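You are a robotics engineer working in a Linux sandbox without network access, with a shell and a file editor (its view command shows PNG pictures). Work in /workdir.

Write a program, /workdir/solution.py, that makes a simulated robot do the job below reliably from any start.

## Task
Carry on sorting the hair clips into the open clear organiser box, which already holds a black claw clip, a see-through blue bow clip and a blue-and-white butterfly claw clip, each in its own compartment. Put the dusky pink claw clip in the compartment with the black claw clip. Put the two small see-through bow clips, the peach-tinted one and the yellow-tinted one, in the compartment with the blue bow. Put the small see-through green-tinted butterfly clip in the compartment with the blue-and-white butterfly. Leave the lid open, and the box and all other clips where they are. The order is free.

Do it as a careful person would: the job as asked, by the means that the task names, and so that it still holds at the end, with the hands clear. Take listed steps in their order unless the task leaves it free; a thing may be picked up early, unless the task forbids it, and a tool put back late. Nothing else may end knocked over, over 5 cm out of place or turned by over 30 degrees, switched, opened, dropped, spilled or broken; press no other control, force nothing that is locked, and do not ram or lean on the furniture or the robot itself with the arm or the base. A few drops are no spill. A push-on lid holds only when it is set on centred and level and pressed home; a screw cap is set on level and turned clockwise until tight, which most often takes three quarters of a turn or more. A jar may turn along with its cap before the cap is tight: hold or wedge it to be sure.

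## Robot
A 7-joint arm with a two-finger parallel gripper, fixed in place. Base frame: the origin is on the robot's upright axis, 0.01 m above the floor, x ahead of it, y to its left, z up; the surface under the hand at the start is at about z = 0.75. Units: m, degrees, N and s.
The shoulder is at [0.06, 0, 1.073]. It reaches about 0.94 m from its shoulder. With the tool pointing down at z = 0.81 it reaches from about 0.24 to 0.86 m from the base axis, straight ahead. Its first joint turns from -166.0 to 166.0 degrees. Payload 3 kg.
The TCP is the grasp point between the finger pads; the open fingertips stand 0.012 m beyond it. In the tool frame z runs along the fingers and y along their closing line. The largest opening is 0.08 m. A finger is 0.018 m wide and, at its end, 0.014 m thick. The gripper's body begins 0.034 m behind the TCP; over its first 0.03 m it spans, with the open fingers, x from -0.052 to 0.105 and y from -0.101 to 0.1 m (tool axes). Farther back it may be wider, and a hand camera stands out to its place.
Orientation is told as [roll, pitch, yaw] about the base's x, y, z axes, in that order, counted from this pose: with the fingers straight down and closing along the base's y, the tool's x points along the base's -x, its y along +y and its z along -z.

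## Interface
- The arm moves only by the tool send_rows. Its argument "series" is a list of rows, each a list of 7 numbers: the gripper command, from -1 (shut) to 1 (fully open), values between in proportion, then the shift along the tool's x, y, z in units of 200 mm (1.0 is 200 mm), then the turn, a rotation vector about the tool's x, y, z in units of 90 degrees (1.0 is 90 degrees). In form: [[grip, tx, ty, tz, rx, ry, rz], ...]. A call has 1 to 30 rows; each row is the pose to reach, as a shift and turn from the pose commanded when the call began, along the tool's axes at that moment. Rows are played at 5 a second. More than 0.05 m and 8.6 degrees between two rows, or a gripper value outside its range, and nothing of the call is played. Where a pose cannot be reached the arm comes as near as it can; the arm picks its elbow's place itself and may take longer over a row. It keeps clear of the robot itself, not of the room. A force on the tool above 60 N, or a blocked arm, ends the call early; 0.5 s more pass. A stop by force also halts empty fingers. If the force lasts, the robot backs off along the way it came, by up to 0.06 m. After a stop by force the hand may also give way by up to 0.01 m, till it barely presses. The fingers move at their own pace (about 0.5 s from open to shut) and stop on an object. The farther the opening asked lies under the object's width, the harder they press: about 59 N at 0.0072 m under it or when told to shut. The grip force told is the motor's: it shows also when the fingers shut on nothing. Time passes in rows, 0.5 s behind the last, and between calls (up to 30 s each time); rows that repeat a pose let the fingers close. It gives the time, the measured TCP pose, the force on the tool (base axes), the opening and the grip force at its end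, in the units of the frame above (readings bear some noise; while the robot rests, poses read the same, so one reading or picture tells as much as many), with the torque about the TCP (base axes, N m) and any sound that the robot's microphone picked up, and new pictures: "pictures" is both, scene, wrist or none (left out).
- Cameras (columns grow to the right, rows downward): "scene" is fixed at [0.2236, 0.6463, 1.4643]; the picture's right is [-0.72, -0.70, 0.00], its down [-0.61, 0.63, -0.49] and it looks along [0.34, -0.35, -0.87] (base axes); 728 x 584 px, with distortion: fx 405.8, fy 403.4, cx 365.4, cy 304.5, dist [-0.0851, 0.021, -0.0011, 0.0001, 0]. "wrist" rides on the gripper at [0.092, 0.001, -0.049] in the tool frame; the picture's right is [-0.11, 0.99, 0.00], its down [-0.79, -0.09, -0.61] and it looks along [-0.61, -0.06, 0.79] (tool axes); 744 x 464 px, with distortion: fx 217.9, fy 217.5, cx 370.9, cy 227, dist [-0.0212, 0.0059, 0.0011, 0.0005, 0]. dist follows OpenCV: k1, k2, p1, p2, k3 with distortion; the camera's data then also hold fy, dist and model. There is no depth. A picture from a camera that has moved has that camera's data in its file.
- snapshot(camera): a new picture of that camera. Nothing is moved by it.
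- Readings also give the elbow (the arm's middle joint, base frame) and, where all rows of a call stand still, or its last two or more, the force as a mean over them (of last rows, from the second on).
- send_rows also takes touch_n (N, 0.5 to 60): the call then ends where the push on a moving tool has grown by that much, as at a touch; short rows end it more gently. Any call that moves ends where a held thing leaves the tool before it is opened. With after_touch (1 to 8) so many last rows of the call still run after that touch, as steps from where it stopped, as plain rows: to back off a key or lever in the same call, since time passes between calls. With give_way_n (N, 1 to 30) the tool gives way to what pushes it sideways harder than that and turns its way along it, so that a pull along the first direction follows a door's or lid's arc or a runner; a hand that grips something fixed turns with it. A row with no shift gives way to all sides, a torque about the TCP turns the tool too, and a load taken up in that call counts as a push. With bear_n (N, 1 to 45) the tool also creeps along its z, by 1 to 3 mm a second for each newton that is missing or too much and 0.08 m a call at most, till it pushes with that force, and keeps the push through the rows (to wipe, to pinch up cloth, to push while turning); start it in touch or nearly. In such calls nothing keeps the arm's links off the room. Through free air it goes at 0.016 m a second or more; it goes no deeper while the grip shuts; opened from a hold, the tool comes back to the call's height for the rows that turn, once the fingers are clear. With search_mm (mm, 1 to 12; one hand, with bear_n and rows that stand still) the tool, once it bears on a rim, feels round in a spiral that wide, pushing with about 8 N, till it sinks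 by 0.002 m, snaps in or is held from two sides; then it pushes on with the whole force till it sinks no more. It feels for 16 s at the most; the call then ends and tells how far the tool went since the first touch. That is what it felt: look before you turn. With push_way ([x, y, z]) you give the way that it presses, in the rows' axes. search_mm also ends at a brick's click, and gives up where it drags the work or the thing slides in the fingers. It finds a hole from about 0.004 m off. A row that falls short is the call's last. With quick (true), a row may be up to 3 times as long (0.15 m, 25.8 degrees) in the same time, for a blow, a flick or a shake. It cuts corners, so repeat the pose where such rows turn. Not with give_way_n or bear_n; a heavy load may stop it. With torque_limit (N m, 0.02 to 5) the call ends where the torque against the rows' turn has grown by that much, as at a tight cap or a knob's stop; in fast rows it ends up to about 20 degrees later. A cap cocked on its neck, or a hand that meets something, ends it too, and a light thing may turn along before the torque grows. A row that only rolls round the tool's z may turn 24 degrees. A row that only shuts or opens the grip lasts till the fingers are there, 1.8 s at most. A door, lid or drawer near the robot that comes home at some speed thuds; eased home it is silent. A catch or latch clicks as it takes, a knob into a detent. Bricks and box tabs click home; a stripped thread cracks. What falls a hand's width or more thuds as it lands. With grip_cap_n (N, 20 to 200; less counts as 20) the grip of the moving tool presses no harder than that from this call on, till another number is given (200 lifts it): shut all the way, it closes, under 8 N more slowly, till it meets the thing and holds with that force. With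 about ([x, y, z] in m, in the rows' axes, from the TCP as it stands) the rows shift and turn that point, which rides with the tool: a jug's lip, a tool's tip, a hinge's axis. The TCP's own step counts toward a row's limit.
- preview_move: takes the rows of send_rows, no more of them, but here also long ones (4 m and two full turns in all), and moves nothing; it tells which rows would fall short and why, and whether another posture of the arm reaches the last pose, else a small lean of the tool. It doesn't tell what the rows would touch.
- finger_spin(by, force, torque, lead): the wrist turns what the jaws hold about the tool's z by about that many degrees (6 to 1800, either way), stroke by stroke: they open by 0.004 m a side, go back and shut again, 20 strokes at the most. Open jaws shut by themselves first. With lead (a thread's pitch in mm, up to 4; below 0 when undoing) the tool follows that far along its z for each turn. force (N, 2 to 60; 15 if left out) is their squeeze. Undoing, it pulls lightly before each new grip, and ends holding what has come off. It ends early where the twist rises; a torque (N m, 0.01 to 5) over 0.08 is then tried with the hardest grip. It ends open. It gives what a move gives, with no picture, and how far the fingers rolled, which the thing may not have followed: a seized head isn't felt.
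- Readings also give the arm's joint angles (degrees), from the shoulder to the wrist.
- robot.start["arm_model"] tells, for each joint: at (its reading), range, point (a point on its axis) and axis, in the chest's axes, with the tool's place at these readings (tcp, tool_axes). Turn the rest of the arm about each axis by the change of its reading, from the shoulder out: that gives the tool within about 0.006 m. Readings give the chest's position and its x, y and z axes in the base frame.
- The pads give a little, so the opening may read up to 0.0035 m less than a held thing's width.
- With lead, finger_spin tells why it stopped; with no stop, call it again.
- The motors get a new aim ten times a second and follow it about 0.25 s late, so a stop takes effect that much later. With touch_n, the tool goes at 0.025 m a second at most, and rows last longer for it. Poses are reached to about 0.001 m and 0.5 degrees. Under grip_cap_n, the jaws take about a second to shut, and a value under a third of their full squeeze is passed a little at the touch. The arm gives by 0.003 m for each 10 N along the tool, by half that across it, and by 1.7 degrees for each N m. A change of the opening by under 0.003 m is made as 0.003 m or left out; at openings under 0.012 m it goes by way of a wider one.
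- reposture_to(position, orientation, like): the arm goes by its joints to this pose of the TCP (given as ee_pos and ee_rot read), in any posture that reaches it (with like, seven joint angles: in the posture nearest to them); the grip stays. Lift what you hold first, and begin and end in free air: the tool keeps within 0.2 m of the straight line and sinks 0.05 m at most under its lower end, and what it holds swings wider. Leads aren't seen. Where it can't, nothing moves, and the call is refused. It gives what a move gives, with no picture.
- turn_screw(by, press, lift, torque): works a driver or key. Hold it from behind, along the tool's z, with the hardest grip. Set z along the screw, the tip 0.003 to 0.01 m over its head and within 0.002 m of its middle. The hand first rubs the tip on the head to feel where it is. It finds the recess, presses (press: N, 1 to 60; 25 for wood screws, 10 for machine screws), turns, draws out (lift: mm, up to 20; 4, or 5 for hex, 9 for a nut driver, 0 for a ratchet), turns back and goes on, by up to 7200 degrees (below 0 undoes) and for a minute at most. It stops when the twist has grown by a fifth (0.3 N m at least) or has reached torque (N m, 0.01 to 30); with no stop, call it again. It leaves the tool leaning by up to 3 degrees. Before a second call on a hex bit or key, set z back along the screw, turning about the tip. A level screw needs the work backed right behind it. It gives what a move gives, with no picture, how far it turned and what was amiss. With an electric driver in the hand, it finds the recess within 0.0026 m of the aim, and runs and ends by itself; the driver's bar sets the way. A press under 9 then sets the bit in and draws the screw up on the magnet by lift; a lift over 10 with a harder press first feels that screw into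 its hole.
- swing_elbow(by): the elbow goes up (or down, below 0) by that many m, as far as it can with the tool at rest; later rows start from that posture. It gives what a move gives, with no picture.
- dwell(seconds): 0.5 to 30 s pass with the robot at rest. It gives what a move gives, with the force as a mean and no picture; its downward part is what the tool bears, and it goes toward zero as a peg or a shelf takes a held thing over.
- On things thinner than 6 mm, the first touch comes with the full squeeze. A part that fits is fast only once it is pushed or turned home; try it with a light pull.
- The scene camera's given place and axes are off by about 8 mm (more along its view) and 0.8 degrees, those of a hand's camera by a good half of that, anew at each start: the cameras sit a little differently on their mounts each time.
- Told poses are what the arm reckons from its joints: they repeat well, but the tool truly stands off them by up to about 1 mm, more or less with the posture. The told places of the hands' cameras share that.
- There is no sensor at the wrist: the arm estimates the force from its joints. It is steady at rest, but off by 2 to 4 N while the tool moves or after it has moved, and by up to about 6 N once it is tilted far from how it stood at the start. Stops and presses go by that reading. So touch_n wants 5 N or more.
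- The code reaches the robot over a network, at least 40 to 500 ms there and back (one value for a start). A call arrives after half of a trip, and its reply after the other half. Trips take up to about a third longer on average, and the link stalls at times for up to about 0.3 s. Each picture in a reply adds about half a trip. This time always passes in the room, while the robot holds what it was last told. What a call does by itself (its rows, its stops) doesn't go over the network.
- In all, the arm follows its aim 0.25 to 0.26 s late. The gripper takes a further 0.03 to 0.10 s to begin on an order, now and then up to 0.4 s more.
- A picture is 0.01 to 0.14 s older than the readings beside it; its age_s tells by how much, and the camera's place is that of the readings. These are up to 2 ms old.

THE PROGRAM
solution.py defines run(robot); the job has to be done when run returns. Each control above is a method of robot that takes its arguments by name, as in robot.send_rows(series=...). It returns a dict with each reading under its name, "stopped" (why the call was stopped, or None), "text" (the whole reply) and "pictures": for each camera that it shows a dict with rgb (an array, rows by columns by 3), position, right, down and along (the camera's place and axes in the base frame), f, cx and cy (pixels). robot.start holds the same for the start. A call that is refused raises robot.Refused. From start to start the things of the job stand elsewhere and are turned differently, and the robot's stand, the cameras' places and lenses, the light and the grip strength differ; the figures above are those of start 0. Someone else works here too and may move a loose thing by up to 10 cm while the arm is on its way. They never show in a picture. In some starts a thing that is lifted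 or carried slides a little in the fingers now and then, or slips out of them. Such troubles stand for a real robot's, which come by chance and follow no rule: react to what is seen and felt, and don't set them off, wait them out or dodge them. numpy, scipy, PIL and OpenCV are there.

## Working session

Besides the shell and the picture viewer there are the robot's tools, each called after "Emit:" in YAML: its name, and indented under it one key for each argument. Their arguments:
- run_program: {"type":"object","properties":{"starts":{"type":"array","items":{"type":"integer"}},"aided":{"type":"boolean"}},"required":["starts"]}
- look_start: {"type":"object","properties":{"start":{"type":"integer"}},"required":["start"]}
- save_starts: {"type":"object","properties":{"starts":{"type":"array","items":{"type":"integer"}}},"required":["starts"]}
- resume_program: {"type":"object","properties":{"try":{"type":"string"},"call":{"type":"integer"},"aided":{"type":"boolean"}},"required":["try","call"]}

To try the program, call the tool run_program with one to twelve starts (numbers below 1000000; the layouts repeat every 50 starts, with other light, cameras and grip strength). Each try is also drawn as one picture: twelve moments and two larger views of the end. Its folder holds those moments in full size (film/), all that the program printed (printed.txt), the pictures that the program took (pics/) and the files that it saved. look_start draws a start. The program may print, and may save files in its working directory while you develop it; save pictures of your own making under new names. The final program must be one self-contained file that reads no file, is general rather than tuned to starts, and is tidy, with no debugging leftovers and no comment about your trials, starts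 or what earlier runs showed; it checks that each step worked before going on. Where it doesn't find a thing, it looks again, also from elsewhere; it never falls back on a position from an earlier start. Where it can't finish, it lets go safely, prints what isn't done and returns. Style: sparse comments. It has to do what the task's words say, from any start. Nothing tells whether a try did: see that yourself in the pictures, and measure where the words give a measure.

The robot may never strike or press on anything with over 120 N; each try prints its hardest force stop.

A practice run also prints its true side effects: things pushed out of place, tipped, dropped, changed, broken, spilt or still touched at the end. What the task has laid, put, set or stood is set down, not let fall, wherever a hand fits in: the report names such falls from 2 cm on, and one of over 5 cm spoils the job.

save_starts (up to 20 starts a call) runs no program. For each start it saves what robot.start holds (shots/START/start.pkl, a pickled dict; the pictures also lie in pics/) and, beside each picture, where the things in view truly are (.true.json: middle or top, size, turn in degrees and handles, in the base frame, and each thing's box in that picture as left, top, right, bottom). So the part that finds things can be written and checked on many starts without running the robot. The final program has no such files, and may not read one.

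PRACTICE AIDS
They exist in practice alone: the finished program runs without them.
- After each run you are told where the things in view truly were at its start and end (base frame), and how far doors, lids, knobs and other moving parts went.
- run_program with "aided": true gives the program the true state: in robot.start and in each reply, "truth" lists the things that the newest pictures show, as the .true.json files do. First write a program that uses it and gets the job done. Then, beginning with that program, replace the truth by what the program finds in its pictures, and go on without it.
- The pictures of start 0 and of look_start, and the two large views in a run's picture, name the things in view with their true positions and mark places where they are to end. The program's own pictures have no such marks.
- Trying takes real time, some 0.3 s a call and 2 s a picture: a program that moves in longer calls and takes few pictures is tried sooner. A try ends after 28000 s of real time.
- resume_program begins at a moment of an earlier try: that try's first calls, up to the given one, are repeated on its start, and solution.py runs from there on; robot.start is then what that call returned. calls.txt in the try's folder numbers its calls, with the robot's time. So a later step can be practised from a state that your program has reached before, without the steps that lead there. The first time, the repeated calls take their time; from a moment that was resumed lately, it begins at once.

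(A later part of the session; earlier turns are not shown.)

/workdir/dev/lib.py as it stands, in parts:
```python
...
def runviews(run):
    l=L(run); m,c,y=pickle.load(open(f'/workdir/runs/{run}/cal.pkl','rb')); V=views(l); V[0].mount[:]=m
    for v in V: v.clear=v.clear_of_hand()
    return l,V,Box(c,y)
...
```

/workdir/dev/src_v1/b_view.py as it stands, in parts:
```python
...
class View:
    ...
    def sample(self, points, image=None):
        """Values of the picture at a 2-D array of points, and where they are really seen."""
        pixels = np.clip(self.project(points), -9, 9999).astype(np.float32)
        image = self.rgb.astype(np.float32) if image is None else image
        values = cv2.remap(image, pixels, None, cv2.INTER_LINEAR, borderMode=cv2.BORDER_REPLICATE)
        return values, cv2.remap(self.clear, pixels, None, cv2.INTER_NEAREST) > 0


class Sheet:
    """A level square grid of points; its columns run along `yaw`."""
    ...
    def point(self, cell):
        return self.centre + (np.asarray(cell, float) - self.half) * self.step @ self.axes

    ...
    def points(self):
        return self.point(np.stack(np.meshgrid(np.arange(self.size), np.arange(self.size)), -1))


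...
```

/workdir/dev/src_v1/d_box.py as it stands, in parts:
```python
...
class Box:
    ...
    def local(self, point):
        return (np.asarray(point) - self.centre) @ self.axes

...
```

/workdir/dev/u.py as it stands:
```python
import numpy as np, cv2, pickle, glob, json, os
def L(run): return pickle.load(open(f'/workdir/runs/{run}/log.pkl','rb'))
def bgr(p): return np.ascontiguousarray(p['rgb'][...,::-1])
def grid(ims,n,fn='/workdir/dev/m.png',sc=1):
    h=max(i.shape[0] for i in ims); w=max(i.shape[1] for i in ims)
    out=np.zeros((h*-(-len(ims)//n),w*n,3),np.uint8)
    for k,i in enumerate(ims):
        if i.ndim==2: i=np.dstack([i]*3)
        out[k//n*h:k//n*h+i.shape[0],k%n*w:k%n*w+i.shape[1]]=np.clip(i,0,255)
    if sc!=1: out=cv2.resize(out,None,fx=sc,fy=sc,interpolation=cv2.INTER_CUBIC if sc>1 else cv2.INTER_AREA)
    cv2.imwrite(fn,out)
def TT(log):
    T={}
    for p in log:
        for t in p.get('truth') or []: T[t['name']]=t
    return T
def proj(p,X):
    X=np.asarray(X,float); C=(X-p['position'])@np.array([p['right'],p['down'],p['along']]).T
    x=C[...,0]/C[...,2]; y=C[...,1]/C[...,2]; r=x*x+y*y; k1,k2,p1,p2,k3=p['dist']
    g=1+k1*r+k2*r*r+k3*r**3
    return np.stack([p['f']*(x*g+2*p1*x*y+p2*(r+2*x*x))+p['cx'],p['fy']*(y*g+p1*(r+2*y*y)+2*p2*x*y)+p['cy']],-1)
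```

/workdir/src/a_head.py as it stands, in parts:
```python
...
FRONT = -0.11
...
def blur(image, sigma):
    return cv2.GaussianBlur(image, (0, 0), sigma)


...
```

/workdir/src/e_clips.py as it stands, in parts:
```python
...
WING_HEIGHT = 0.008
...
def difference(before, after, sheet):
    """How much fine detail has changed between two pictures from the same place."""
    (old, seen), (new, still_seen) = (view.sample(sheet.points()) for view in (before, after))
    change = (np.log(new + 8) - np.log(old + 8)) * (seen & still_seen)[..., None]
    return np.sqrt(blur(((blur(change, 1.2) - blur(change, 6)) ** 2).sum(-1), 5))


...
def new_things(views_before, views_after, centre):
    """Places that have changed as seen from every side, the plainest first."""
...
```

```bash
cd /workdir && cat src/f_plan.py && cat dev/tail.py
```

```text
# ---------------------------------------------------------------- room for the hand

Grasp = collections.namedtuple("Grasp", "tcp angles opening width square")


def clutter(views, sheet, desk):
    """For each cell: 0 on bare desk, else how bad a touch is. Flat clips look dark or faint, and don't tip."""
    patches = [Patch(view, sheet) for view in views]
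    faint = [p.busy > max(0.016, 3 * np.median(p.busy[p.seen])) for p in patches]
    dark = [p.light < -0.5 for p in patches]
    bold = [((np.hypot(p.red, 0.7 * p.blue) > 0.06) & (p.light > -0.7)) | (p.light > 0.18) for p in patches]
    return np.max([weight * (carve(views, sheet, [mask | ~p.seen for mask, p in zip(masks, patches)],
                                   desk + np.arange(0.003, 0.016, 0.003)) > 0)
                   for weight, masks in ((0.12, faint), (0.3, dark), (1.0, bold))], axis=0).astype(np.float32)


def hand_is_clear(tcp, axes, box):
    """Whether the low parts of the hand, other than the fingertips, keep off the desk and the box."""
    shanks = corners((-0.011, 0.011), np.linspace(-0.05, 0.05, 5), [-0.021])
    body = corners((-0.025, 0.025), np.linspace(-0.102, 0.102, 21), [-0.034])
    camera = corners(np.linspace(0.03, 0.115, 9), (-0.024, 0.024), [-0.034])
    tips = tcp + corners((-0.009, 0.009), (-0.036, 0.036), [TIP]) @ axes.T
    hand = tcp + np.vstack([shanks, body, camera]) @ axes.T
    heights = box.local(hand)[:, 2]
    return heights.min() > 0.018 and box.gap(np.vstack([hand[heights < RIM + 0.002], tips])).min() > 0.001


def hand_poses(clip, box):
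    """For each closing direction: how far it is from across the clip, and the most upright pose with room."""
    aim = at_height(clip.middle, box.centre[2] + TIP + (CLAW_GRIP if clip.name == CLAW else 0.0))
    lean = least_lean(aim)
    aim = within_reach(aim, lean, 0.7195)
    lowest, highest = ([-95, lean - 1, -11], [195, max(lean + 4, 22), 11]) if lean else ([-95, -22, -22], [195, 22, 22])
    for yaw in [bearing(aim) + 180, *(clip.yaw + np.arange(0, 360, 10))]:
        for nod in sorted(range(-45, 46, 3), key=abs):
            axes = turn("ZY", (yaw, nod)) @ TOOL_DOWN
            angles = tool_angles(aim, axes)
            tcp = aim - UP * ((corners((-0.009, 0.009), [0], [TIP]) @ axes[2]).min() + TIP)
            if (lowest < angles).all() and (angles < highest).all() and hand_is_clear(tcp, axes, box):
                yield abs(wrap(yaw - clip.yaw, 180)), yaw, tcp, angles
                break


def grasp_options(clip, box):
    """Ways to take the clip, each with a price and the cells its fingers sweep. Only square ones fit the box."""
    for askew, yaw, tcp, angles in hand_poses(clip, box):
        level, tilt = turn("z", yaw), np.hypot(*angles[1:])
        x, y, _ = ((clip.outline - tcp) @ level).T
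        for offset in (0.0,) if least_lean(tcp) else (0.0, 0.003, -0.003, 0.006, -0.006):
            between = y[np.abs(x - offset - np.clip(x.mean(), -0.01, 0.01)) < 0.011]
            if len(between) < len(y) / 6:
                continue
            width = np.ptp(between) + 0.0005
            price = 0 if askew < 1 and clip.flat else 35 * clip.flat if askew > 89 else 60
            square = price < 60 and tilt < 13 and offset == 0
            price += tilt + 8000 * abs(offset) + 50 * (not square)
            place = tcp + level @ [offset, (between.min() + between.max()) / 2, 0]
            for room, more in ((0.014, 0), (0.007, 20), (0.004, 50)):
                sweep = np.outer([-1, 1], np.linspace(width / 2, (width + room) / 2 + 0.015, 12)).ravel()
                swept = place + corners(np.linspace(-0.009, 0.009, 10), sweep, [0]) @ level.T
                yield price + more, Grasp(place, angles, width + room, width, square), swept


def choose_grasp(clip, box, views, failed):
    """The best grasp, and how close its fingers come to other things."""
    sheet = Sheet(at_height(clip.middle, box.centre[2] + WING_HEIGHT), 0.09, 0.001)
    others = np.ones((sheet.size,) * 2, np.uint8)
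    cv2.fillConvexPoly(others, cv2.convexHull(np.int32(np.round(sheet.cell(clip.outline)))), 0)
    away = ndimage.distance_transform_edt(others) - (5 if clip.name == CLAW else 0)
    harm = clutter(views, sheet, box.centre[2])
    harm = blur(harm * (away > np.where(harm > 0.2, 2, 7)), 1.5)
    choices = []
    for price, grasp, swept in grasp_options(clip, box):
        touched = ndimage.map_coordinates(harm, sheet.cell(swept).T[::-1], order=1)
        price += 400 * touched.max() + 300 * touched.mean() + abs(grasp.angles[0] - 60) / 100
        price += 60 * sum(apart(grasp.tcp, old.tcp) < 0.008 and abs(wrap(grasp.angles[0] - old.angles[0], 180)) < 12
                          for old in failed)
        choices.append((price, grasp, touched.max()))
    if not choices:
        raise Setback("no room for the hand at the " + clip.name)
    trace("grasp", [(round(p), np.round(g.angles).tolist(), g.opening, g.square, t) for p, g, t in sorted(choices, key=lambda c: c[0])[:1]])
    return min(choices, key=lambda choice: choice[0])[1:]


def open_place(near, box, views):
    """A place on bare desk close by, where the upright hand has room all round."""
    sheet = Sheet(at_height(near, box.centre[2] + WING_HEIGHT), 0.25, 0.002)
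    points = sheet.points()
    taken = ndimage.binary_opening(clutter(views, sheet, box.centre[2]) > 0, border_value=1)
    room = ndimage.distance_transform_edt(np.pad(~taken, 1))[1:-1, 1:-1] * sheet.step
    radii = np.linalg.norm((points - SHOULDER)[..., :2], axis=-1)
    lacks = (10 * np.maximum(0.05 - room, 0) + 3 * np.maximum(0.125 - box.gap(points), 0)
             + 10 * np.maximum(np.abs(radii - 0.61) - 0.165, 0))
    cost = lacks + np.linalg.norm(points - near, axis=-1) + (room < 0.03)
    return points.reshape(-1, 3)[cost.argmin()]


def release_offset(width, height, lean):
    """How far toward an end of its compartment the fingers may stand with their tips at that height."""
    depth = RIM - height
    finger = np.interp(depth, (0.018, 0.033), (0.015, 0.0264))
    return 0.044 - (width + 0.003) / 2 - finger - np.sin(np.radians(lean)) * max(depth - TIP, 0)


import pickle, time, traceback
_S={}
def _fmt(x):
    if isinstance(x,np.ndarray): return '['+' '.join('%.4f'%v for v in x.ravel())+']'
    if isinstance(x,(float,np.floating)): return '%.4g'%x
    if isinstance(x,(list,tuple)): return '('+' '.join(map(_fmt,x))+')'
    return str(x)[:90]
def trace(*a,peek=None):
    job=_S.get('job'); s='%4.0f p%d '%(_S.get('clock',0),len(_S['log']))+' '.join(map(_fmt,a))
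    if peek and _S['aided']:
        o=_S['robot'].snapshot(camera='wrist'); _keep(o,job.arm,'peek '+a[0]); T={t['name']:t for t in o['truth']}; b=job.box
        t=T.get(peek+' hair clip')
        if t and a[0]!='placed': s+=' | inhand %s y%.0f t%d'%(np.round((t['centre']-job.arm.tcp)@job.arm.axes*1e3),wrap(t['yaw']-bearing(job.arm.tcp)-job.arm.angles[0],90),t['tilt'])
        if a[0] in('placed','lowered'):
            for n in ['clear organiser box','blue bow',peek]:
                t=T.get(n+' hair clip',T.get(n))
                if t: s+=' | %s %.0f %.0f %.0f y%.0f t%d'%(n[:5],*b.local(t['centre'])*1e3,wrap(t['yaw']-b.yaw),t['tilt'])
    print(s,file=open('state.txt','a'))
def _keep(o,arm,tag):
    pic=dict(o['pictures']['wrist']); place,axes=camera_pose(pic); axes=axes@arm.camera_axes.T
    pic.update(tag=tag,truth=o.get('truth'),p=place-axes@arm.camera_place,R=axes,cam='wrist',w=arm.width); _S['log'].append(pic)
class _Proxy:
    def __init__(s,r): s.r=r; s.start=r.start; s.Refused=r.Refused; s.end=time.time()+2400
    def check(s):
        if time.time()>s.end: raise RuntimeError('time budget')
    def snapshot(s,**k):
        s.check(); o=s.r.snapshot(**k); _keep(o,_S['job'].arm,[f.name for f in traceback.extract_stack() if f.name not in('look','look_from','two_views','<dictcomp>','snapshot','<listcomp>')][-1]); return {'pictures':o['pictures']}
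    def dwell(s,**k): return s.r.dwell(**k)
    def send_rows(s,**k):
        s.check(); o=s.r.send_rows(**k); _S['clock']=o['clock']
        print('%.1f'%o['clock'],len(k['series']),o['ee_pos'],o['width'],o['wrist_force'],o['joint angles'],o['stopped'],o.get('sound'),file=open('moves.txt','a'))
        return o
_run=run; _init=Job.__init__
def _i(s,r): _init(s,r); _S['job']=s
Job.__init__=_i
def run(robot):
    _S.update(log=[],robot=robot,aided='truth' in robot.start)
    try: _run(_Proxy(robot))
    except Exception: print('CRASH',''.join(traceback.format_exc().splitlines(True)[-7:]))
    finally:
        j=_S['job']; pickle.dump(_S['log'],open('log.pkl','wb')); pickle.dump((j.arm.mount,j.box and j.box.centre,j.box and j.box.yaw),open('cal.pkl','wb'))
```

```bash
cd /workdir && cat src/g_job.py
```

```text
# ---------------------------------------------------------------- the job

Lead = collections.namedtuple("Lead", "place names trust")
LAST_RESORT, POSSIBLE, LIKELY, NEW_THING = range(4)


class Job:
    def __init__(self, robot):
        self.arm = Arm(robot)
        self.left = [*BOWS, BUTTERFLY, CLAW]
        self.box = self.homes = self.pile = self.pile_views = self.taken_from = None
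        self.box_untouched = True
        self.failed_grasps = []

    def level(self, place, height):
        return at_height(place, self.box.centre[2] + height)

    def find_box(self):
        first = bearing(self.arm.tcp)
        for distance, swings, least in ((0.62, (0, -35, 35, 70, -70), 0.55),
                                        (0.56, (-87, -52, -17, 17, 52, 87), 0.45),
                                        (0.68, (105, 75, 50, 25, 0, -25, -50, -75, -105), 0.45)):
            for swing in swings:
                way = np.clip(first + swing, -150, 150)
                view = self.arm.look_from(polar(distance, way, 1.0), 0)
                centre, yaw = search_box([view], polar(distance + 0.1, way, 0), 0.4, DESK_HEIGHTS[2:7:2],
                                         way - 90 + np.arange(-54, 55, 3))
                box, share = Box(centre, yaw).settled([view], height_known=False)
                trace("sweep", swing, box.centre, box.yaw, share)
                if share > least and self.measure_box(box):
                    return
        raise GiveUp("the box was not found")

    def measure_box(self, rough):
        """Looks from four sides, which also tells how the camera really sits on the hand."""
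        arm = self.arm
        above = at_height(rough.centre, DESK_HEIGHTS.mean() + 0.14)
        views = [arm.look_from(above - 0.03 * tool_axes(above, spin)[:, 0], spin) for spin in (-90, 0, 90, 180)]
        for _ in range(2):
            pads = pad_corners(views)
            fit_mount(views[0], pads)
        for view in views:
            view.clear = view.clear_of_hand()
        box = Box(*search_box(views, rough.centre, 0.2, DESK_HEIGHTS, rough.yaw + np.arange(-3, 4, 1.5)))
        box, share = box.fitted(views, pads)[0].settled(views)[0].fitted(views, pads)
        homes = read_homes(views, box)
        trace("box", box.centre, box.yaw, share, arm.mount)
        if share < 0.55 or not homes:
            arm.mount[:] = 0
            return False
        self.box, self.homes = box, homes
        return True

    def two_views(self, place, height, back=0.0):
        """Pictures from opposite sides, with the hand drawn back toward the camera's side by so much."""
        views = {spin: self.arm.look_from(self.level(place, height) + back * tool_axes(place, spin)[:, 0], spin)
                 for spin in ((90, -90) if self.arm.angles[0] > 0 else (-90, 90))}
        return [views[90], views[-90]]

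    def may_lie_at(self, place):
        on_desk = self.box.gap(place) > 0.002 and self.box.local(place)[:2].max() < 0.18
        return on_desk and 0.27 < radius(place) < 0.94 and apart(place, self.box.centre) < 0.57

    def leads_in(self, views):
        leads = []
        for likeness, solid, place in sorted((spot for view in views for spot in spots(view, self.box.centre[2])),
                                             key=lambda spot: 2 * max(apart(spot[2], self.box.centre), 0.42) - spot[0]):
            if likeness > 0.25 and self.may_lie_at(place) and all(apart(place, lead.place) > 0.022 for lead in leads):
                leads.append(Lead(place, [CLAW] if solid else list(WINGS), LIKELY if likeness > 0.5 else POSSIBLE))
                trace("lead", likeness, solid, place)
        return leads

    def survey(self, stations):
        way = bearing(self.box.centre)
        return self.leads_in([self.arm.look_from(self.level(polar(distance, way + swing, 0), 0.19), spin)
                              for distance, swing, spin in stations])

    def look_around(self, lead):
        """Leads for a clip that is no longer where it was: new things in the pile, lone things, any clutter."""
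        leads, small = [], len(lead.names) == 1 and CLAW not in lead.names
        if len(lead.names) == 1 and apart(lead.place, self.pile) < 0.2:
            places = new_things(self.pile_views, self.two_views(self.pile, 0.13, 0.03), self.pile)
            places = [place for place in places if self.may_lie_at(place)]
            leads += [Lead(place, lead.names, POSSIBLE) for place in places[:2]]
            doubtful = [Lead(place, lead.names, NEW_THING) for place in places[:1] if small]
        else:
            doubtful = []
        views = self.two_views(lead.place, 0.17, 0.03)
        leads += [new._replace(trust=POSSIBLE) for new in self.leads_in(views) if apart(new.place, lead.place) < 0.2]
        sheet = Sheet(self.level(lead.place, WING_HEIGHT), 0.2, 0.002)
        crowded = ndimage.uniform_filter(np.float32(clutter(views, sheet, self.box.centre[2]) > 0), 25) > 0.08
        places = sorted(sheet.points()[::25, ::25][crowded[::25, ::25]], key=lambda place: apart(place, lead.place))
        return leads + doubtful + [Lead(place, lead.names, LAST_RESORT) for place in places
                                   if apart(place, lead.place) < 0.14 and self.may_lie_at(place) and len(lead.names) == 1]

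    def inspect(self, lead):
        """The clip that lies at the lead, or None, and the pictures of it."""
        views, desk = self.two_views(lead.place, HOVER), self.box.centre[2]
        if CLAW in lead.names:
            clip = measure_claw(views, lead.place, desk)
            if clip:
                views += self.views_from_above(clip.middle)
                clip = measure_claw(views, clip.middle, desk)
            return clip, views
        if lead.trust == NEW_THING:
            clip, margin = max((match_wings(views, lead.place, desk + raised, lead.names, 0.014)
                                for raised in (0.0, 0.003, 0.006, 0.009)), key=lambda match: match[1])
            return clip if margin > -0.1 else None, views
        clip, margin = match_wings(views, lead.place, desk, self.left, 0.04)
        return clip if margin > 0 else None, views

    def views_from_above(self, place):
        return self.two_views(place, HOVER + 0.01, -0.06)

    def pick(self, clip, grasp):
        arm = self.arm
        leeway = (0.004 if clip.name == CLAW else 0.0025) + 0.0015 * len(self.failed_grasps)
        self.failed_grasps.append(grasp)
        arm.opening = grasp.opening
        arm.move(self.level(grasp.tcp, HOVER + headroom(grasp.angles) / 2), grasp.angles)
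        arm.move(grasp.tcp + 0.026 * UP, grasp.angles, step=0.015)
        if clip.name == CLAW:
            arm.feel(grasp.tcp, grasp.angles)
        else:
            arm.feel(grasp.tcp - 0.006 * UP, grasp.angles)
            arm.rise(arm.tcp[2] + 0.0007)
        trace("down", clip.name, arm.tcp - grasp.tcp)
        if arm.tcp[2] > grasp.tcp[2] + 0.002 + leeway:
            raise Setback("the fingers met something on the way down")
        arm.jaws(0)
        trace("shut", clip.name, arm.width, grasp.width, peek=clip.name)
        if not arm.holding():
            raise Setback("the fingers shut on nothing")
        if grasp.square and abs(arm.width - grasp.width) > leeway or arm.width > grasp.width + 0.002 + leeway:
            arm.jaws(grasp.opening)
            raise Setback("the clip does not sit right in the fingers")
        self.taken_from = grasp._replace(tcp=arm.tcp)
        arm.rise(grasp.tcp[2] + CARRY, step=0.01)
        self.check_hold()

    def check_hold(self):
        if not self.arm.holding():
            raise Setback("the clip has slipped out")

    def carry(self, goal, angles):
        """Keeps low and passes in front of the box, so that nothing can fall into a wrong compartment."""
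        arm = self.arm
        for place, spin in ((arm.tcp, arm.angles[0]), (goal, angles[0])):
            u, v, h = self.box.local(place)
            if v > FRONT + 0.005:
                corner = self.box.point([1.1 * u, FRONT, h])
                arm.move(corner, upright(corner, spin), step=0.03)
        arm.move(goal, angles, step=0.03)
        self.check_hold()

    def lift_clear(self):
        self.arm.rise(self.box.centre[2] + HOVER + min(headroom(self.arm.angles), 0.03))
        self.arm.opening = 0.08

    def set_down(self, place, angles):
        """A clip that was taken up with another lean hangs lower at one end, so it is let go higher."""
        arm, grasp = self.arm, self.taken_from
        dip = 0.024 * np.sin(np.radians(abs(grasp.angles[1] - angles[1])))
        arm.feel(at_height(place, grasp.tcp[2] + 0.002 + dip), angles)
        trace("set down", arm.tcp - grasp.tcp, arm.width, arm.stopped)
        arm.jaws(max(arm.width, grasp.width) + 0.01)
        self.lift_clear()

    def shift(self, place):
        angles = np.minimum(self.taken_from.angles, [360, 25, 90])
        self.arm.move(at_height(place, self.arm.tcp[2]), angles, step=0.015)
        self.set_down(place, angles)

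    def refit_box(self, view):
        """Follows the box if it has been nudged; a poor fit counts for little."""
        old = self.box
        box, share = old.fitted([view], height_known=False)
        trace("refit", old.local(box.centre), box.yaw - old.yaw, share)
        if share < 0.4:
            views = [self.arm.look_from(old.point([0, FRONT / 2, 0.16]), spin) for spin in (0, 90)]
            found = search_box(views, old.centre, 0.25, old.centre[2:], old.yaw + np.arange(-30, 31, 1.5))
            box, share = Box(*found).settled(views)
            if share < 0.45:
                raise Setback("the box is not where it was")
        weight = 1.0 if share > 0.8 or apart(box.centre, old.centre) > 0.004 else 0.3
        self.box = Box(self.level(old.centre + weight * (box.centre - old.centre), 0),
                       old.yaw + weight * (box.yaw - old.yaw))

    def release_height(self, name):
        """How far above the desk the fingertips let go: just over what already lies in the compartment."""
        if name in BOWS:
            return 0.02 if self.box_untouched else 0.029
        return 0.034 if name == CLAW else 0.038

    def put_in(self, name):
        arm, (middle, end), height = self.arm, self.homes[name], self.release_height(name)
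        grip = TIP + (CLAW_GRIP if name == CLAW else 0.0)
        over = RIM + grip + 0.008
        lean = least_lean(self.box.point([middle, 0, height + TIP]))
        along = end * min(release_offset(arm.width, height, lean), 0.013)

        def pose(aside, v, h):
            place = self.box.point([middle + aside, v, h])
            return place, np.array([90 + wrap(self.box.yaw - bearing(place) - 90, 180), lean, 0.0])

        self.carry(*pose(0, FRONT, grip + CARRY))
        arm.rise(self.box.centre[2] + over)
        self.box_untouched = False
        arm.move(*pose(0, along, over), step=0.03)
        before = arm.look()
        self.refit_box(before)
        for aside in (0.0, 0.003, -0.003, 0.006, -0.006):
            arm.move(*pose(aside, along, over), step=0.01)
            self.check_hold()
            arm.feel(*pose(aside, along, height + TIP))
            trace("lowered", name, self.box.local(arm.tcp) - [middle, 0, TIP], arm.width, arm.stopped, peek=name)
            depth = DIVIDER_TOP + grip - self.box.local(arm.tcp)[2]
            if depth > (0.02 if name == CLAW else 0.01) or not arm.holding():
                break
            arm.rise(self.box.centre[2] + over)
        else:
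            raise Setback("the clip does not go in")
        arm.jaws(arm.width + 0.0033)
        arm.rise(self.box.centre[2] + over, step=0.01)
        after = arm.look()
        trace("placed", name, peek=name)
        self.lift_clear()
        if not has_arrived(before, after, self.box, middle, end):
            raise Setback("the clip does not show in its compartment")
        self.left.remove(name)
        self.failed_grasps.clear()
        self.refit_box(after)

    def fetch(self, clip, views):
        """Puts the clip away or, where the hand can't take it squarely, on a better place: a new lead."""
        grasp, closeness = choose_grasp(clip, self.box, views, self.failed_grasps)
        if closeness > 0.05 and len(views) == 2:
            grasp, _ = choose_grasp(clip, self.box, views + self.views_from_above(clip.middle), self.failed_grasps)
        if grasp.square:
            self.pick(clip, grasp)
            self.put_in(clip.name)
            return []
        place = open_place(clip.middle, self.box, self.two_views(clip.middle, 0.2, 0.05))
        self.pick(clip, grasp)
        self.shift(place)
        self.failed_grasps.pop()
        return [Lead(place, [clip.name], LIKELY)]

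    def follow(self, lead):
        """Deals with one lead, and returns the leads that come of it."""
        still_open = []
        try:
            clip, views = self.inspect(lead)
            if clip is None:
                return self.look_around(lead) if lead.trust == LIKELY else []
            still_open = [] if clip.name in lead.names else [lead]
            can_wait = clip.name == BUTTERFLY and self.box_untouched and len(lead.names) > 1
            lead = Lead(clip.middle, [clip.name], LIKELY)
            return [lead] if can_wait else self.fetch(clip, views) + still_open
        except Setback as setback:
            print("Trying again:", setback)
            trace("SETBACK", setback, self.box.local(self.arm.tcp))
            self.free_hand()
            return [lead._replace(place=self.arm.tcp)] + still_open

    def free_hand(self):
        """Puts back what is still held, and lifts the hand clear."""
        arm, grasp = self.arm, self.taken_from
        with contextlib.suppress(Setback):
            if arm.holding():
                arm.rise(self.box.centre[2] + HOVER + 0.005)
                self.carry(grasp.tcp + CARRY * UP, grasp.angles)
                self.set_down(grasp.tcp, grasp.angles)
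        with contextlib.suppress(Setback):
            self.lift_clear()

    def urgency(self, lead):
        """A bow goes in first, while the hand can reach deepest into its compartment."""
        return lead.trust == LAST_RESORT, min(self.left.index(name) for name in lead.names if name in self.left)

    def do(self):
        self.find_box()
        self.pile = self.box.point([0.01, FRONT - 0.025, WING_HEIGHT])
        self.pile_views = self.two_views(self.pile, 0.13, 0.03)
        for stations in SURVEYS:
            leads = self.survey(stations)
            for _ in range(60):
                leads = sorted((lead for lead in leads if set(lead.names) & set(self.left)), key=self.urgency)
                if not leads:
                    break
                leads = self.follow(leads[0]) + leads[1:]
            if not self.left:
                return


def run(robot):
    job = Job(robot)
    try:
        job.do()
    except (GiveUp, Setback, robot.Refused) as reason:
        print("Stopping:", reason)
    if job.box:
        with contextlib.suppress(GiveUp, Setback, robot.Refused):
            job.free_hand()
            job.arm.rise(job.box.centre[2] + 0.2)
    for name in job.left:
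        print(f"Not done: the {name} clip was not seen to end in its compartment.")
```

View /workdir/start0/pics/000_scene.png

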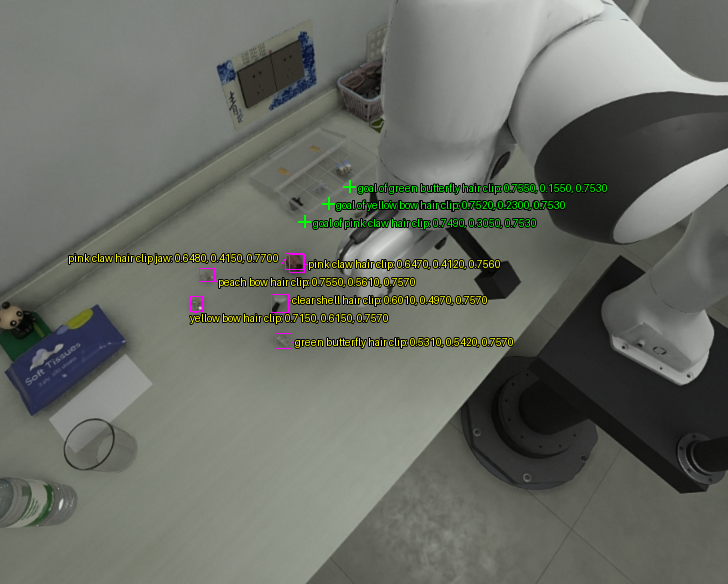

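```bash
cd /workdir && cat dev/lib.py dev/s.sh dev/t33.py dev/t27.py && ls runs | tr '\n' ' ' && ls runs/017_start114 && cat dev/ex10.py
```

```text
import glob,sys
sys.path.insert(0,'/workdir/dev')
from u import *
for _f in sorted(glob.glob('/workdir/src/*.py')): exec(compile(open(_f).read(),_f,'exec'))
def views(log):
    m=np.zeros(6); V=[]
    for p in log:
        if p['cam']!='wrist': continue
        v=View(p,p['p'],p['R'],p.get('w',.08),m); v.tag=p['tag']; v.truth={t['name']:t for t in p.get('truth') or []}; V.append(v)
    return V
RUNS=sorted(os.path.basename(d) for d in glob.glob('/workdir/runs/01[12]_*'))
def boxtruth(l):
    T=TT(l); c=np.mean([T[f'organiser box {k} compartment']['top'] for k in('first','third','fifth')],0); yaw=T['organiser box first compartment']['yaw']
    return at_height(c+.01875*heading(yaw),l[0]['touch'][2] if 'touch' in l[0] else c[2]-.003),yaw
def calibrated(run):
    l=L(run); m,c,y=pickle.load(open('/workdir/dev/cal.pkl','rb'))[run]; V=views(l); V[0].mount[:]=m
    for v in V: v.clear=v.clear_of_hand()
    return l,V,Box(c,y)
trace=print
def runviews(run):
    l=L(run); m,c,y=pickle.load(open(f'/workdir/runs/{run}/cal.pkl','rb')); V=views(l); V[0].mount[:]=m
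    for v in V: v.clear=v.clear_of_hand()
    return l,V,Box(c,y)
def facepairs(runs=('014_start53','014_start60','014_start62')):
    for run in runs:
        l,V,box=runviews(run); k=0
        while k<len(V)-1:
            if V[k].tag.split()[0] in('lying','fallen','last'):
                name=V[k].tag.split(' ',1)[1]; t=V[k].truth.get(name+' hair clip')
                if t and t['centre'][2]>.5: yield run,k,name,t,V[k:k+2],box
                k+=1
            k+=1
#!/bin/bash
# brief view of runs: dev/s.sh 015 [regex]
for d in /workdir/runs/$1*; do echo "== $(basename $d)"; grep -E "${2:-SETBACK|shut|set down|change|placed|claw [0-9]}" $d/state.txt | sed -E 's/ (bow|butterfly)//; s/ \| clear [^|]*//; s/; the commanded.*one//' | cut -c1-150; done
import sys; sys.path.insert(0,'/workdir/dev')
from lib import *
run=sys.argv[1]; l,V,box=runviews(run); last={}
for k,v in enumerate(V):
    for n,t in v.truth.items():
        if any(s in n for s in sys.argv[2:]) and 'jaw' not in n and 'centre' in t:
            s=(np.round(box.local(t['centre'])*1e3),round(wrap(t['yaw']-box.yaw)),t['tilt'])
            if n not in last or abs(s[0]-last[n][0]).max()>2 or abs(s[1]-last[n][1])>4: print(k,v.tag,n[:12],*s); last[n]=s
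from lib import *
import re
for run in sys.argv[1:]:
    l=L(run); m,c,y=pickle.load(open(f'/workdir/runs/{run}/cal.pkl','rb')); b=Box(c,y); last={}; print(run)
    for k,p in enumerate(l):
        for t in p['truth'] or []:
            n=t['name']
            if not n.endswith('clip') or 'peek' in p['tag'] or p['tag']=='put_in': continue
            if n in last:
                o=last[n]; q=b.local(t['centre'])
                if (apart(t['centre'],o['centre'])>.006 or abs(wrap(t['yaw']-o['yaw']))>12) and q[1]<-.05:
                    print('  p%d'%k,n[:9],np.round(b.local(o['centre'])[:2]*1e3),'->',np.round(q*1e3),'dy',wrap(t['yaw']-o['yaw']),'t',t['tilt'])
            last[n]=t
003_start0 004_start1 004_start12 004_start4 004_start7 005_start0 006_start0 007_start10 008_start3 009_start10 009_start3 009_start6 010_start10 010_start3 011_start13 011_start19 012_start0 012_start12 012_start14 012_start15 012_start18 012_start21 012_start22 012_start25 012_start26 012_start28 012_start4 012_start7 013_start12 013_start13 013_start3 014_start53 014_start60 014_start62 015_start0 015_start13 015_start22 015_start60 015_start62 016_start0 016_start13 016_start22 016_start60 016_start62 017_start101 017_start104 017_start107 017_start114 017_start115 017_start117 017_start118 017_start121 017_start124 017_start125 017_start128 017_start129 018_start104 018_start107 018_start60 018_start62 019_start104 019_start115 019_start60 020_start104 020_start115 020_start60 cal.pkl
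calls.txt
film
film.png
log.pkl
moves.txt
pics
printed.txt
solution.py
state.txt

def run(robot):
    _S.update(log=[],robot=robot,aided=False); end=time.time()+1100
    arm=Arm(robot); arm.calls_left=2000; T={}
    def see(cam='wrist'):
        o=robot.snapshot(camera=cam); now={t['name'].replace(' hair clip',''):t for t in o['truth']}; T.update(now); return now
    T.update({t['name'].replace(' hair clip',''):t for t in robot.start['truth']})
    desk=T[CLAW]['centre'][2]-.0062; out=open('exp.txt','w'); rng=np.random.default_rng(int(desk*1e4))
    def pick(n,dyaw,dx,h,tilt):
        t=T[n]; arm.opening=.047; c=at_height(t['centre'],desk+TIP)+dx*heading(t['yaw']); a=np.array([45+wrap(t['yaw']+dyaw-bearing(c)-45,180),0,0.])
        a=tool_angles(c,tool_axes(c,*a)@turn('x',tilt)); c=c-.006*at_height(tool_axes(c,*a)[:,2],0)
        if apart(c,arm.tcp)>.02: arm.rise(desk+.09); arm.move(c+.08*UP,a)
        else: arm.move(c+.02*UP,a)
        arm.move(c+.01*UP,a,step=.02); arm.feel(c-.005*UP,a); z=arm.tcp[2]; arm.rise(z+h); arm.jaws(0); return a,z
    def stuck(n):
        q=see().get(n); return bool(q and abs((q['centre']-arm.tcp)@arm.axes[:,2])<.014)
    def inbox(n,u):
        arm.jaws(0); arm.rise(desk+.12); see(); b=T['organiser box third compartment']; box=Box(at_height(b['top']+.01875*heading(b['yaw']),desk),b['yaw'])
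        def pose(du,h,s=0):
            p=box.point([u+du,-.003,h]); return p,np.array([90+wrap(box.yaw-bearing(p)-90,180)+s,0,0.])
        arm.move(*pose(0,.1)); arm.move(*pose(0,.08)); arm.feel(*pose(0,.041)); w=arm.width; arm.jaws(w+.005)
        def rep(tag):
            s=stuck(n); q=T[n]; print('BOX',n[:3],tag,s,np.round(box.local(q['centre'])*1e3),q['tilt'],file=out,flush=True); return s
        s=rep('open %.4f'%w)
        for du,st in ((.009,.004),(-.009,.004)):
            if s: arm.move(*pose(du,.041),step=st); s=rep('side %s'%du)
        arm.move(*pose(0,.041)); arm.rise(desk+.085)
        if s:
            arm.jaws(.06); y=(see()[n]['centre']-arm.tcp)@arm.axes[:,1]; p,a=pose(0,.085,-90); sg=np.sign(y*tool_axes(p,*a)[:,1]@box.axes[:,0])
            du=sg*(.01875-abs(y)-.003); arm.move(*pose(du,.075,-90))
            for h in (.06,.056,.052,.046):
                if s: arm.move(*pose(du,h,-90),step=.002,touch_n=25); s=rep('lever %.3f'%(arm.tcp[2]-desk))
            arm.rise(desk+.09); s=rep('up')
        return s
    A=[(90,0,h,0) for h in (0,.001,.0016,.0022,.0028,.0034)]+[(90,0,0,6),(90,0,0,-6),(102,0,.001,0),(78,0,.001,0),(102,0,.002,0),(78,0,.002,0),(90,.003,.002,0),(90,-.003,.002,0)]
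    G=[(0,0,h,0) for h in (0,.001,.0016,.0022,.0028,.0034)]+[(0,0,0,5),(0,0,0,-5)]
    for n,u in zip((BUTTERFLY,*BOWS),MIDDLES[[5,1,3]]):
        V=[A[i] for i in rng.permutation(len(A))]
        V=G+V[:6] if n==BUTTERFLY else V+[(0,.007,.0022,0),(0,-.007,.0016,0)]
        for v in V:
            if time.time()>end: return
            see(); t0=T[n]['tilt']; a,z=pick(n,*v); w=arm.width; p=arm.tcp
            if w<.01: arm.jaws(.05); arm.rise(desk+.15); continue
            arm.rise(p[2]+.002); robot.dwell(seconds=3); arm.jaws(w+.004); arm.rise(p[2]+.018); s='.'
            if stuck(n):
                p0=arm.tcp; ax=arm.axes; arm.send([(p0+.03*(j%2==0)*UP,ax) for j in range(6)],quick=True)
                s='N' if stuck(n) else 'k'
            print(n[:3],*v,'t%d'%t0,w,s,file=out,flush=True)
            if s=='N':
                if inbox(n,u): return
                break
```

```bash
cd /workdir && cat runs/01[5-7]_*/moves.txt | sed -E 's/^.*\] //; s/[0-9]+(\.[0-9]+)?/N/g' | sort | uniq -c | sort -rn | head -20; cat dev/u.py | head -40; grep -nE "SETBACK|new things" runs/017_start114/state.txt | cut -c1-170; cd dev; python3 t33.py 017_start114 peach
```

```text
   4378 None None
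    122 stopped in row N: the force on the tool changed by as much as was asked; the commanded pose now lies on the row's line, as far along as the tool got None
     61 stopped in row N: the force on the tool passed its limit at N N (the readings are from after the stop); the commanded pose is now the measured one None
     19 stopped in row N: the held thing left the tool; the commanded pose is now the measured one None
      1 stopped in row N: the arm was blocked (hand on something outside); the commanded pose is now the measured one None
import numpy as np, cv2, pickle, glob, json, os
def L(run): return pickle.load(open(f'/workdir/runs/{run}/log.pkl','rb'))
def bgr(p): return np.ascontiguousarray(p['rgb'][...,::-1])
def grid(ims,n,fn='/workdir/dev/m.png',sc=1):
    h=max(i.shape[0] for i in ims); w=max(i.shape[1] for i in ims)
    out=np.zeros((h*-(-len(ims)//n),w*n,3),np.uint8)
    for k,i in enumerate(ims):
        if i.ndim==2: i=np.dstack([i]*3)
        out[k//n*h:k//n*h+i.shape[0],k%n*w:k%n*w+i.shape[1]]=np.clip(i,0,255)
    if sc!=1: out=cv2.resize(out,None,fx=sc,fy=sc,interpolation=cv2.INTER_CUBIC if sc>1 else cv2.INTER_AREA)
    cv2.imwrite(fn,out)
def TT(log):
    T={}
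    for p in log:
        for t in p.get('truth') or []: T[t['name']]=t
    return T
def proj(p,X):
    X=np.asarray(X,float); C=(X-p['position'])@np.array([p['right'],p['down'],p['along']]).T
    x=C[...,0]/C[...,2]; y=C[...,1]/C[...,2]; r=x*x+y*y; k1,k2,p1,p2,k3=p['dist']
    g=1+k1*r+k2*r*r+k3*r**3
    return np.stack([p['f']*(x*g+2*p1*x*y+p2*(r+2*x*x))+p['cx'],p['fy']*(y*g+p1*(r+2*y*y)+2*p2*x*y)+p['cy']],-1)
17:  78 p17 SETBACK stopped in row 9: the held thing left the tool; the commanded pose is now the measured one [-0.0400 -0.1214 0.0493]
19:  95 p21 new things 0.01537 [0.5960 0.3340 0.1649 0.1092 0.0982 0.0846]
44: 240 p45 SETBACK the fingers shut on nothing [-0.3712 -0.2260 0.0127]
0 find_box peach bow ha [-150. -184.    6.] 6 0
17 inspect peach bow ha [ 118. -113.    6.] -138 0
```

```bash
cd /workdir/dev && cat > t34.py <<'E'
from lib import *
run='017_start114'; l,V,box=runviews(run); print([(k,v.tag) for k,v in enumerate(V)][:24])
A=[v for v in V if v.tag=='do'][:2]; B=V[19:21]
c=box.point([0.01,FRONT-0.025,WING_HEIGHT]); sheet=Sheet(c,0.18,0.001,box.yaw)
ims=[v.sample(sheet.points())[0][::-1,:,::-1] for v in (*A,*B)]
D=[difference(a,b,sheet) for a,b in zip(A,B)]
ch=blur(np.min(D,0),4)
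grid(ims+[d[::-1]*1500 for d in D]+[ch[::-1]*1500],4)
for p in new_things(A,B,c)[:12]: print(np.round(box.local(p)*1e3))
E
python3 t34.py; sed -n 15,34p ../runs/017_start114/state.txt | cut -c1-160
```

```text
[(0, 'find_box'), (1, 'measure_box'), (2, 'measure_box'), (3, 'measure_box'), (4, 'measure_box'), (5, 'do'), (6, 'do'), (7, 'survey'), (8, 'survey'), (9, 'survey'), (10, 'survey'), (11, 'survey'), (12, 'inspect'), (13, 'inspect'), (14, 'inspect'), (15, 'inspect'), (16, 'peek shut'), (17, 'inspect'), (18, 'inspect'), (19, 'look_around'), (20, 'look_around'), (21, 'look_around'), (22, 'look_around'), (23, 'inspect')]
new things 0.03199041 [0.7306065  0.64504725 0.56579965 0.48870578 0.41991267 0.37909043]
[  91. -223.    8.]
[  13. -153.    8.]
[-88.  16.   8.]
[ 140. -126.    8.]
[  60. -138.    8.]
[53.  3.  8.]
[ 32. -98.   8.]
[  29. -198.    8.]
[  50. -179.    8.]
[-13.  10.   8.]
[ 63. -50.   8.]
[ 22. -51.   8.]
  70 p16 down peach bow [-0.0005 0.0005 0.0016]
  73 p16 shut peach bow 0.0288 0.0279 | inhand [ 0. -0.  8.] y-3 t0
  78 p17 SETBACK stopped in row 9: the held thing left the tool; the commanded pose is now the measured one [-0.0400 -0.1214 0.0493]
  86 p19 match [0.6425 0.2463 0.8378] ((0.2757 pea ti) (0.2726 pea up) (0.2618 gre up))
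  95 p21 new things 0.01537 [0.5960 0.3340 0.1649 0.1092 0.0982 0.0846]
 100 p23 lead 0.8062 True [0.6430 0.3797 0.7610]
 100 p23 lead 0.6428 True [0.6061 0.0809 0.7610]
 100 p23 lead 0.5104 False [0.7390 0.3557 0.7610]
 100 p23 lead 0.4219 False [0.8455 0.3452 0.7610]
 100 p23 lead 0.3929 False [0.6235 0.4487 0.7610]
 100 p23 lead 0.285 False [0.6751 0.0389 0.7610]
 106 p25 match [0.6193 0.1811 0.7610] ((0.3649 pea ti) (0.3484 pea up) (0.337 pea fl))
 114 p27 match [0.5903 0.2041 0.7610] ((0.2775 pea ti) (0.274 pea up) (0.2686 yel ti))
 124 p29 match [0.7390 0.3557 0.7610] ((0.2749 gre fl) (0.2562 gre up) (0.208 gre ti))
 132 p31 match [0.6193 0.1811 0.7610] ((0.2337 pea ti) (0.2166 yel ti) (0.1714 yel up))
 132 p31 match [0.6193 0.1811 0.7610] ((0.2491 yel ti) (0.2319 pea ti) (0.2131 yel up))
 132 p31 match [0.6193 0.1811 0.7610] ((0.2318 pea ti) (0.23 yel ti) (0.1894 pea up))
 132 p31 match [0.6193 0.1811 0.7610] ((0.2356 pea ti) (0.2343 yel ti) (0.2014 pea fl))
 153 p33 match [0.6922 0.5874 0.7610] ((0.6799 yel up) (0.5829 pea up) (0.3488 gre up))
 153 p33 grasp ((78 (184 27 2) 0.03765 False 0))
```

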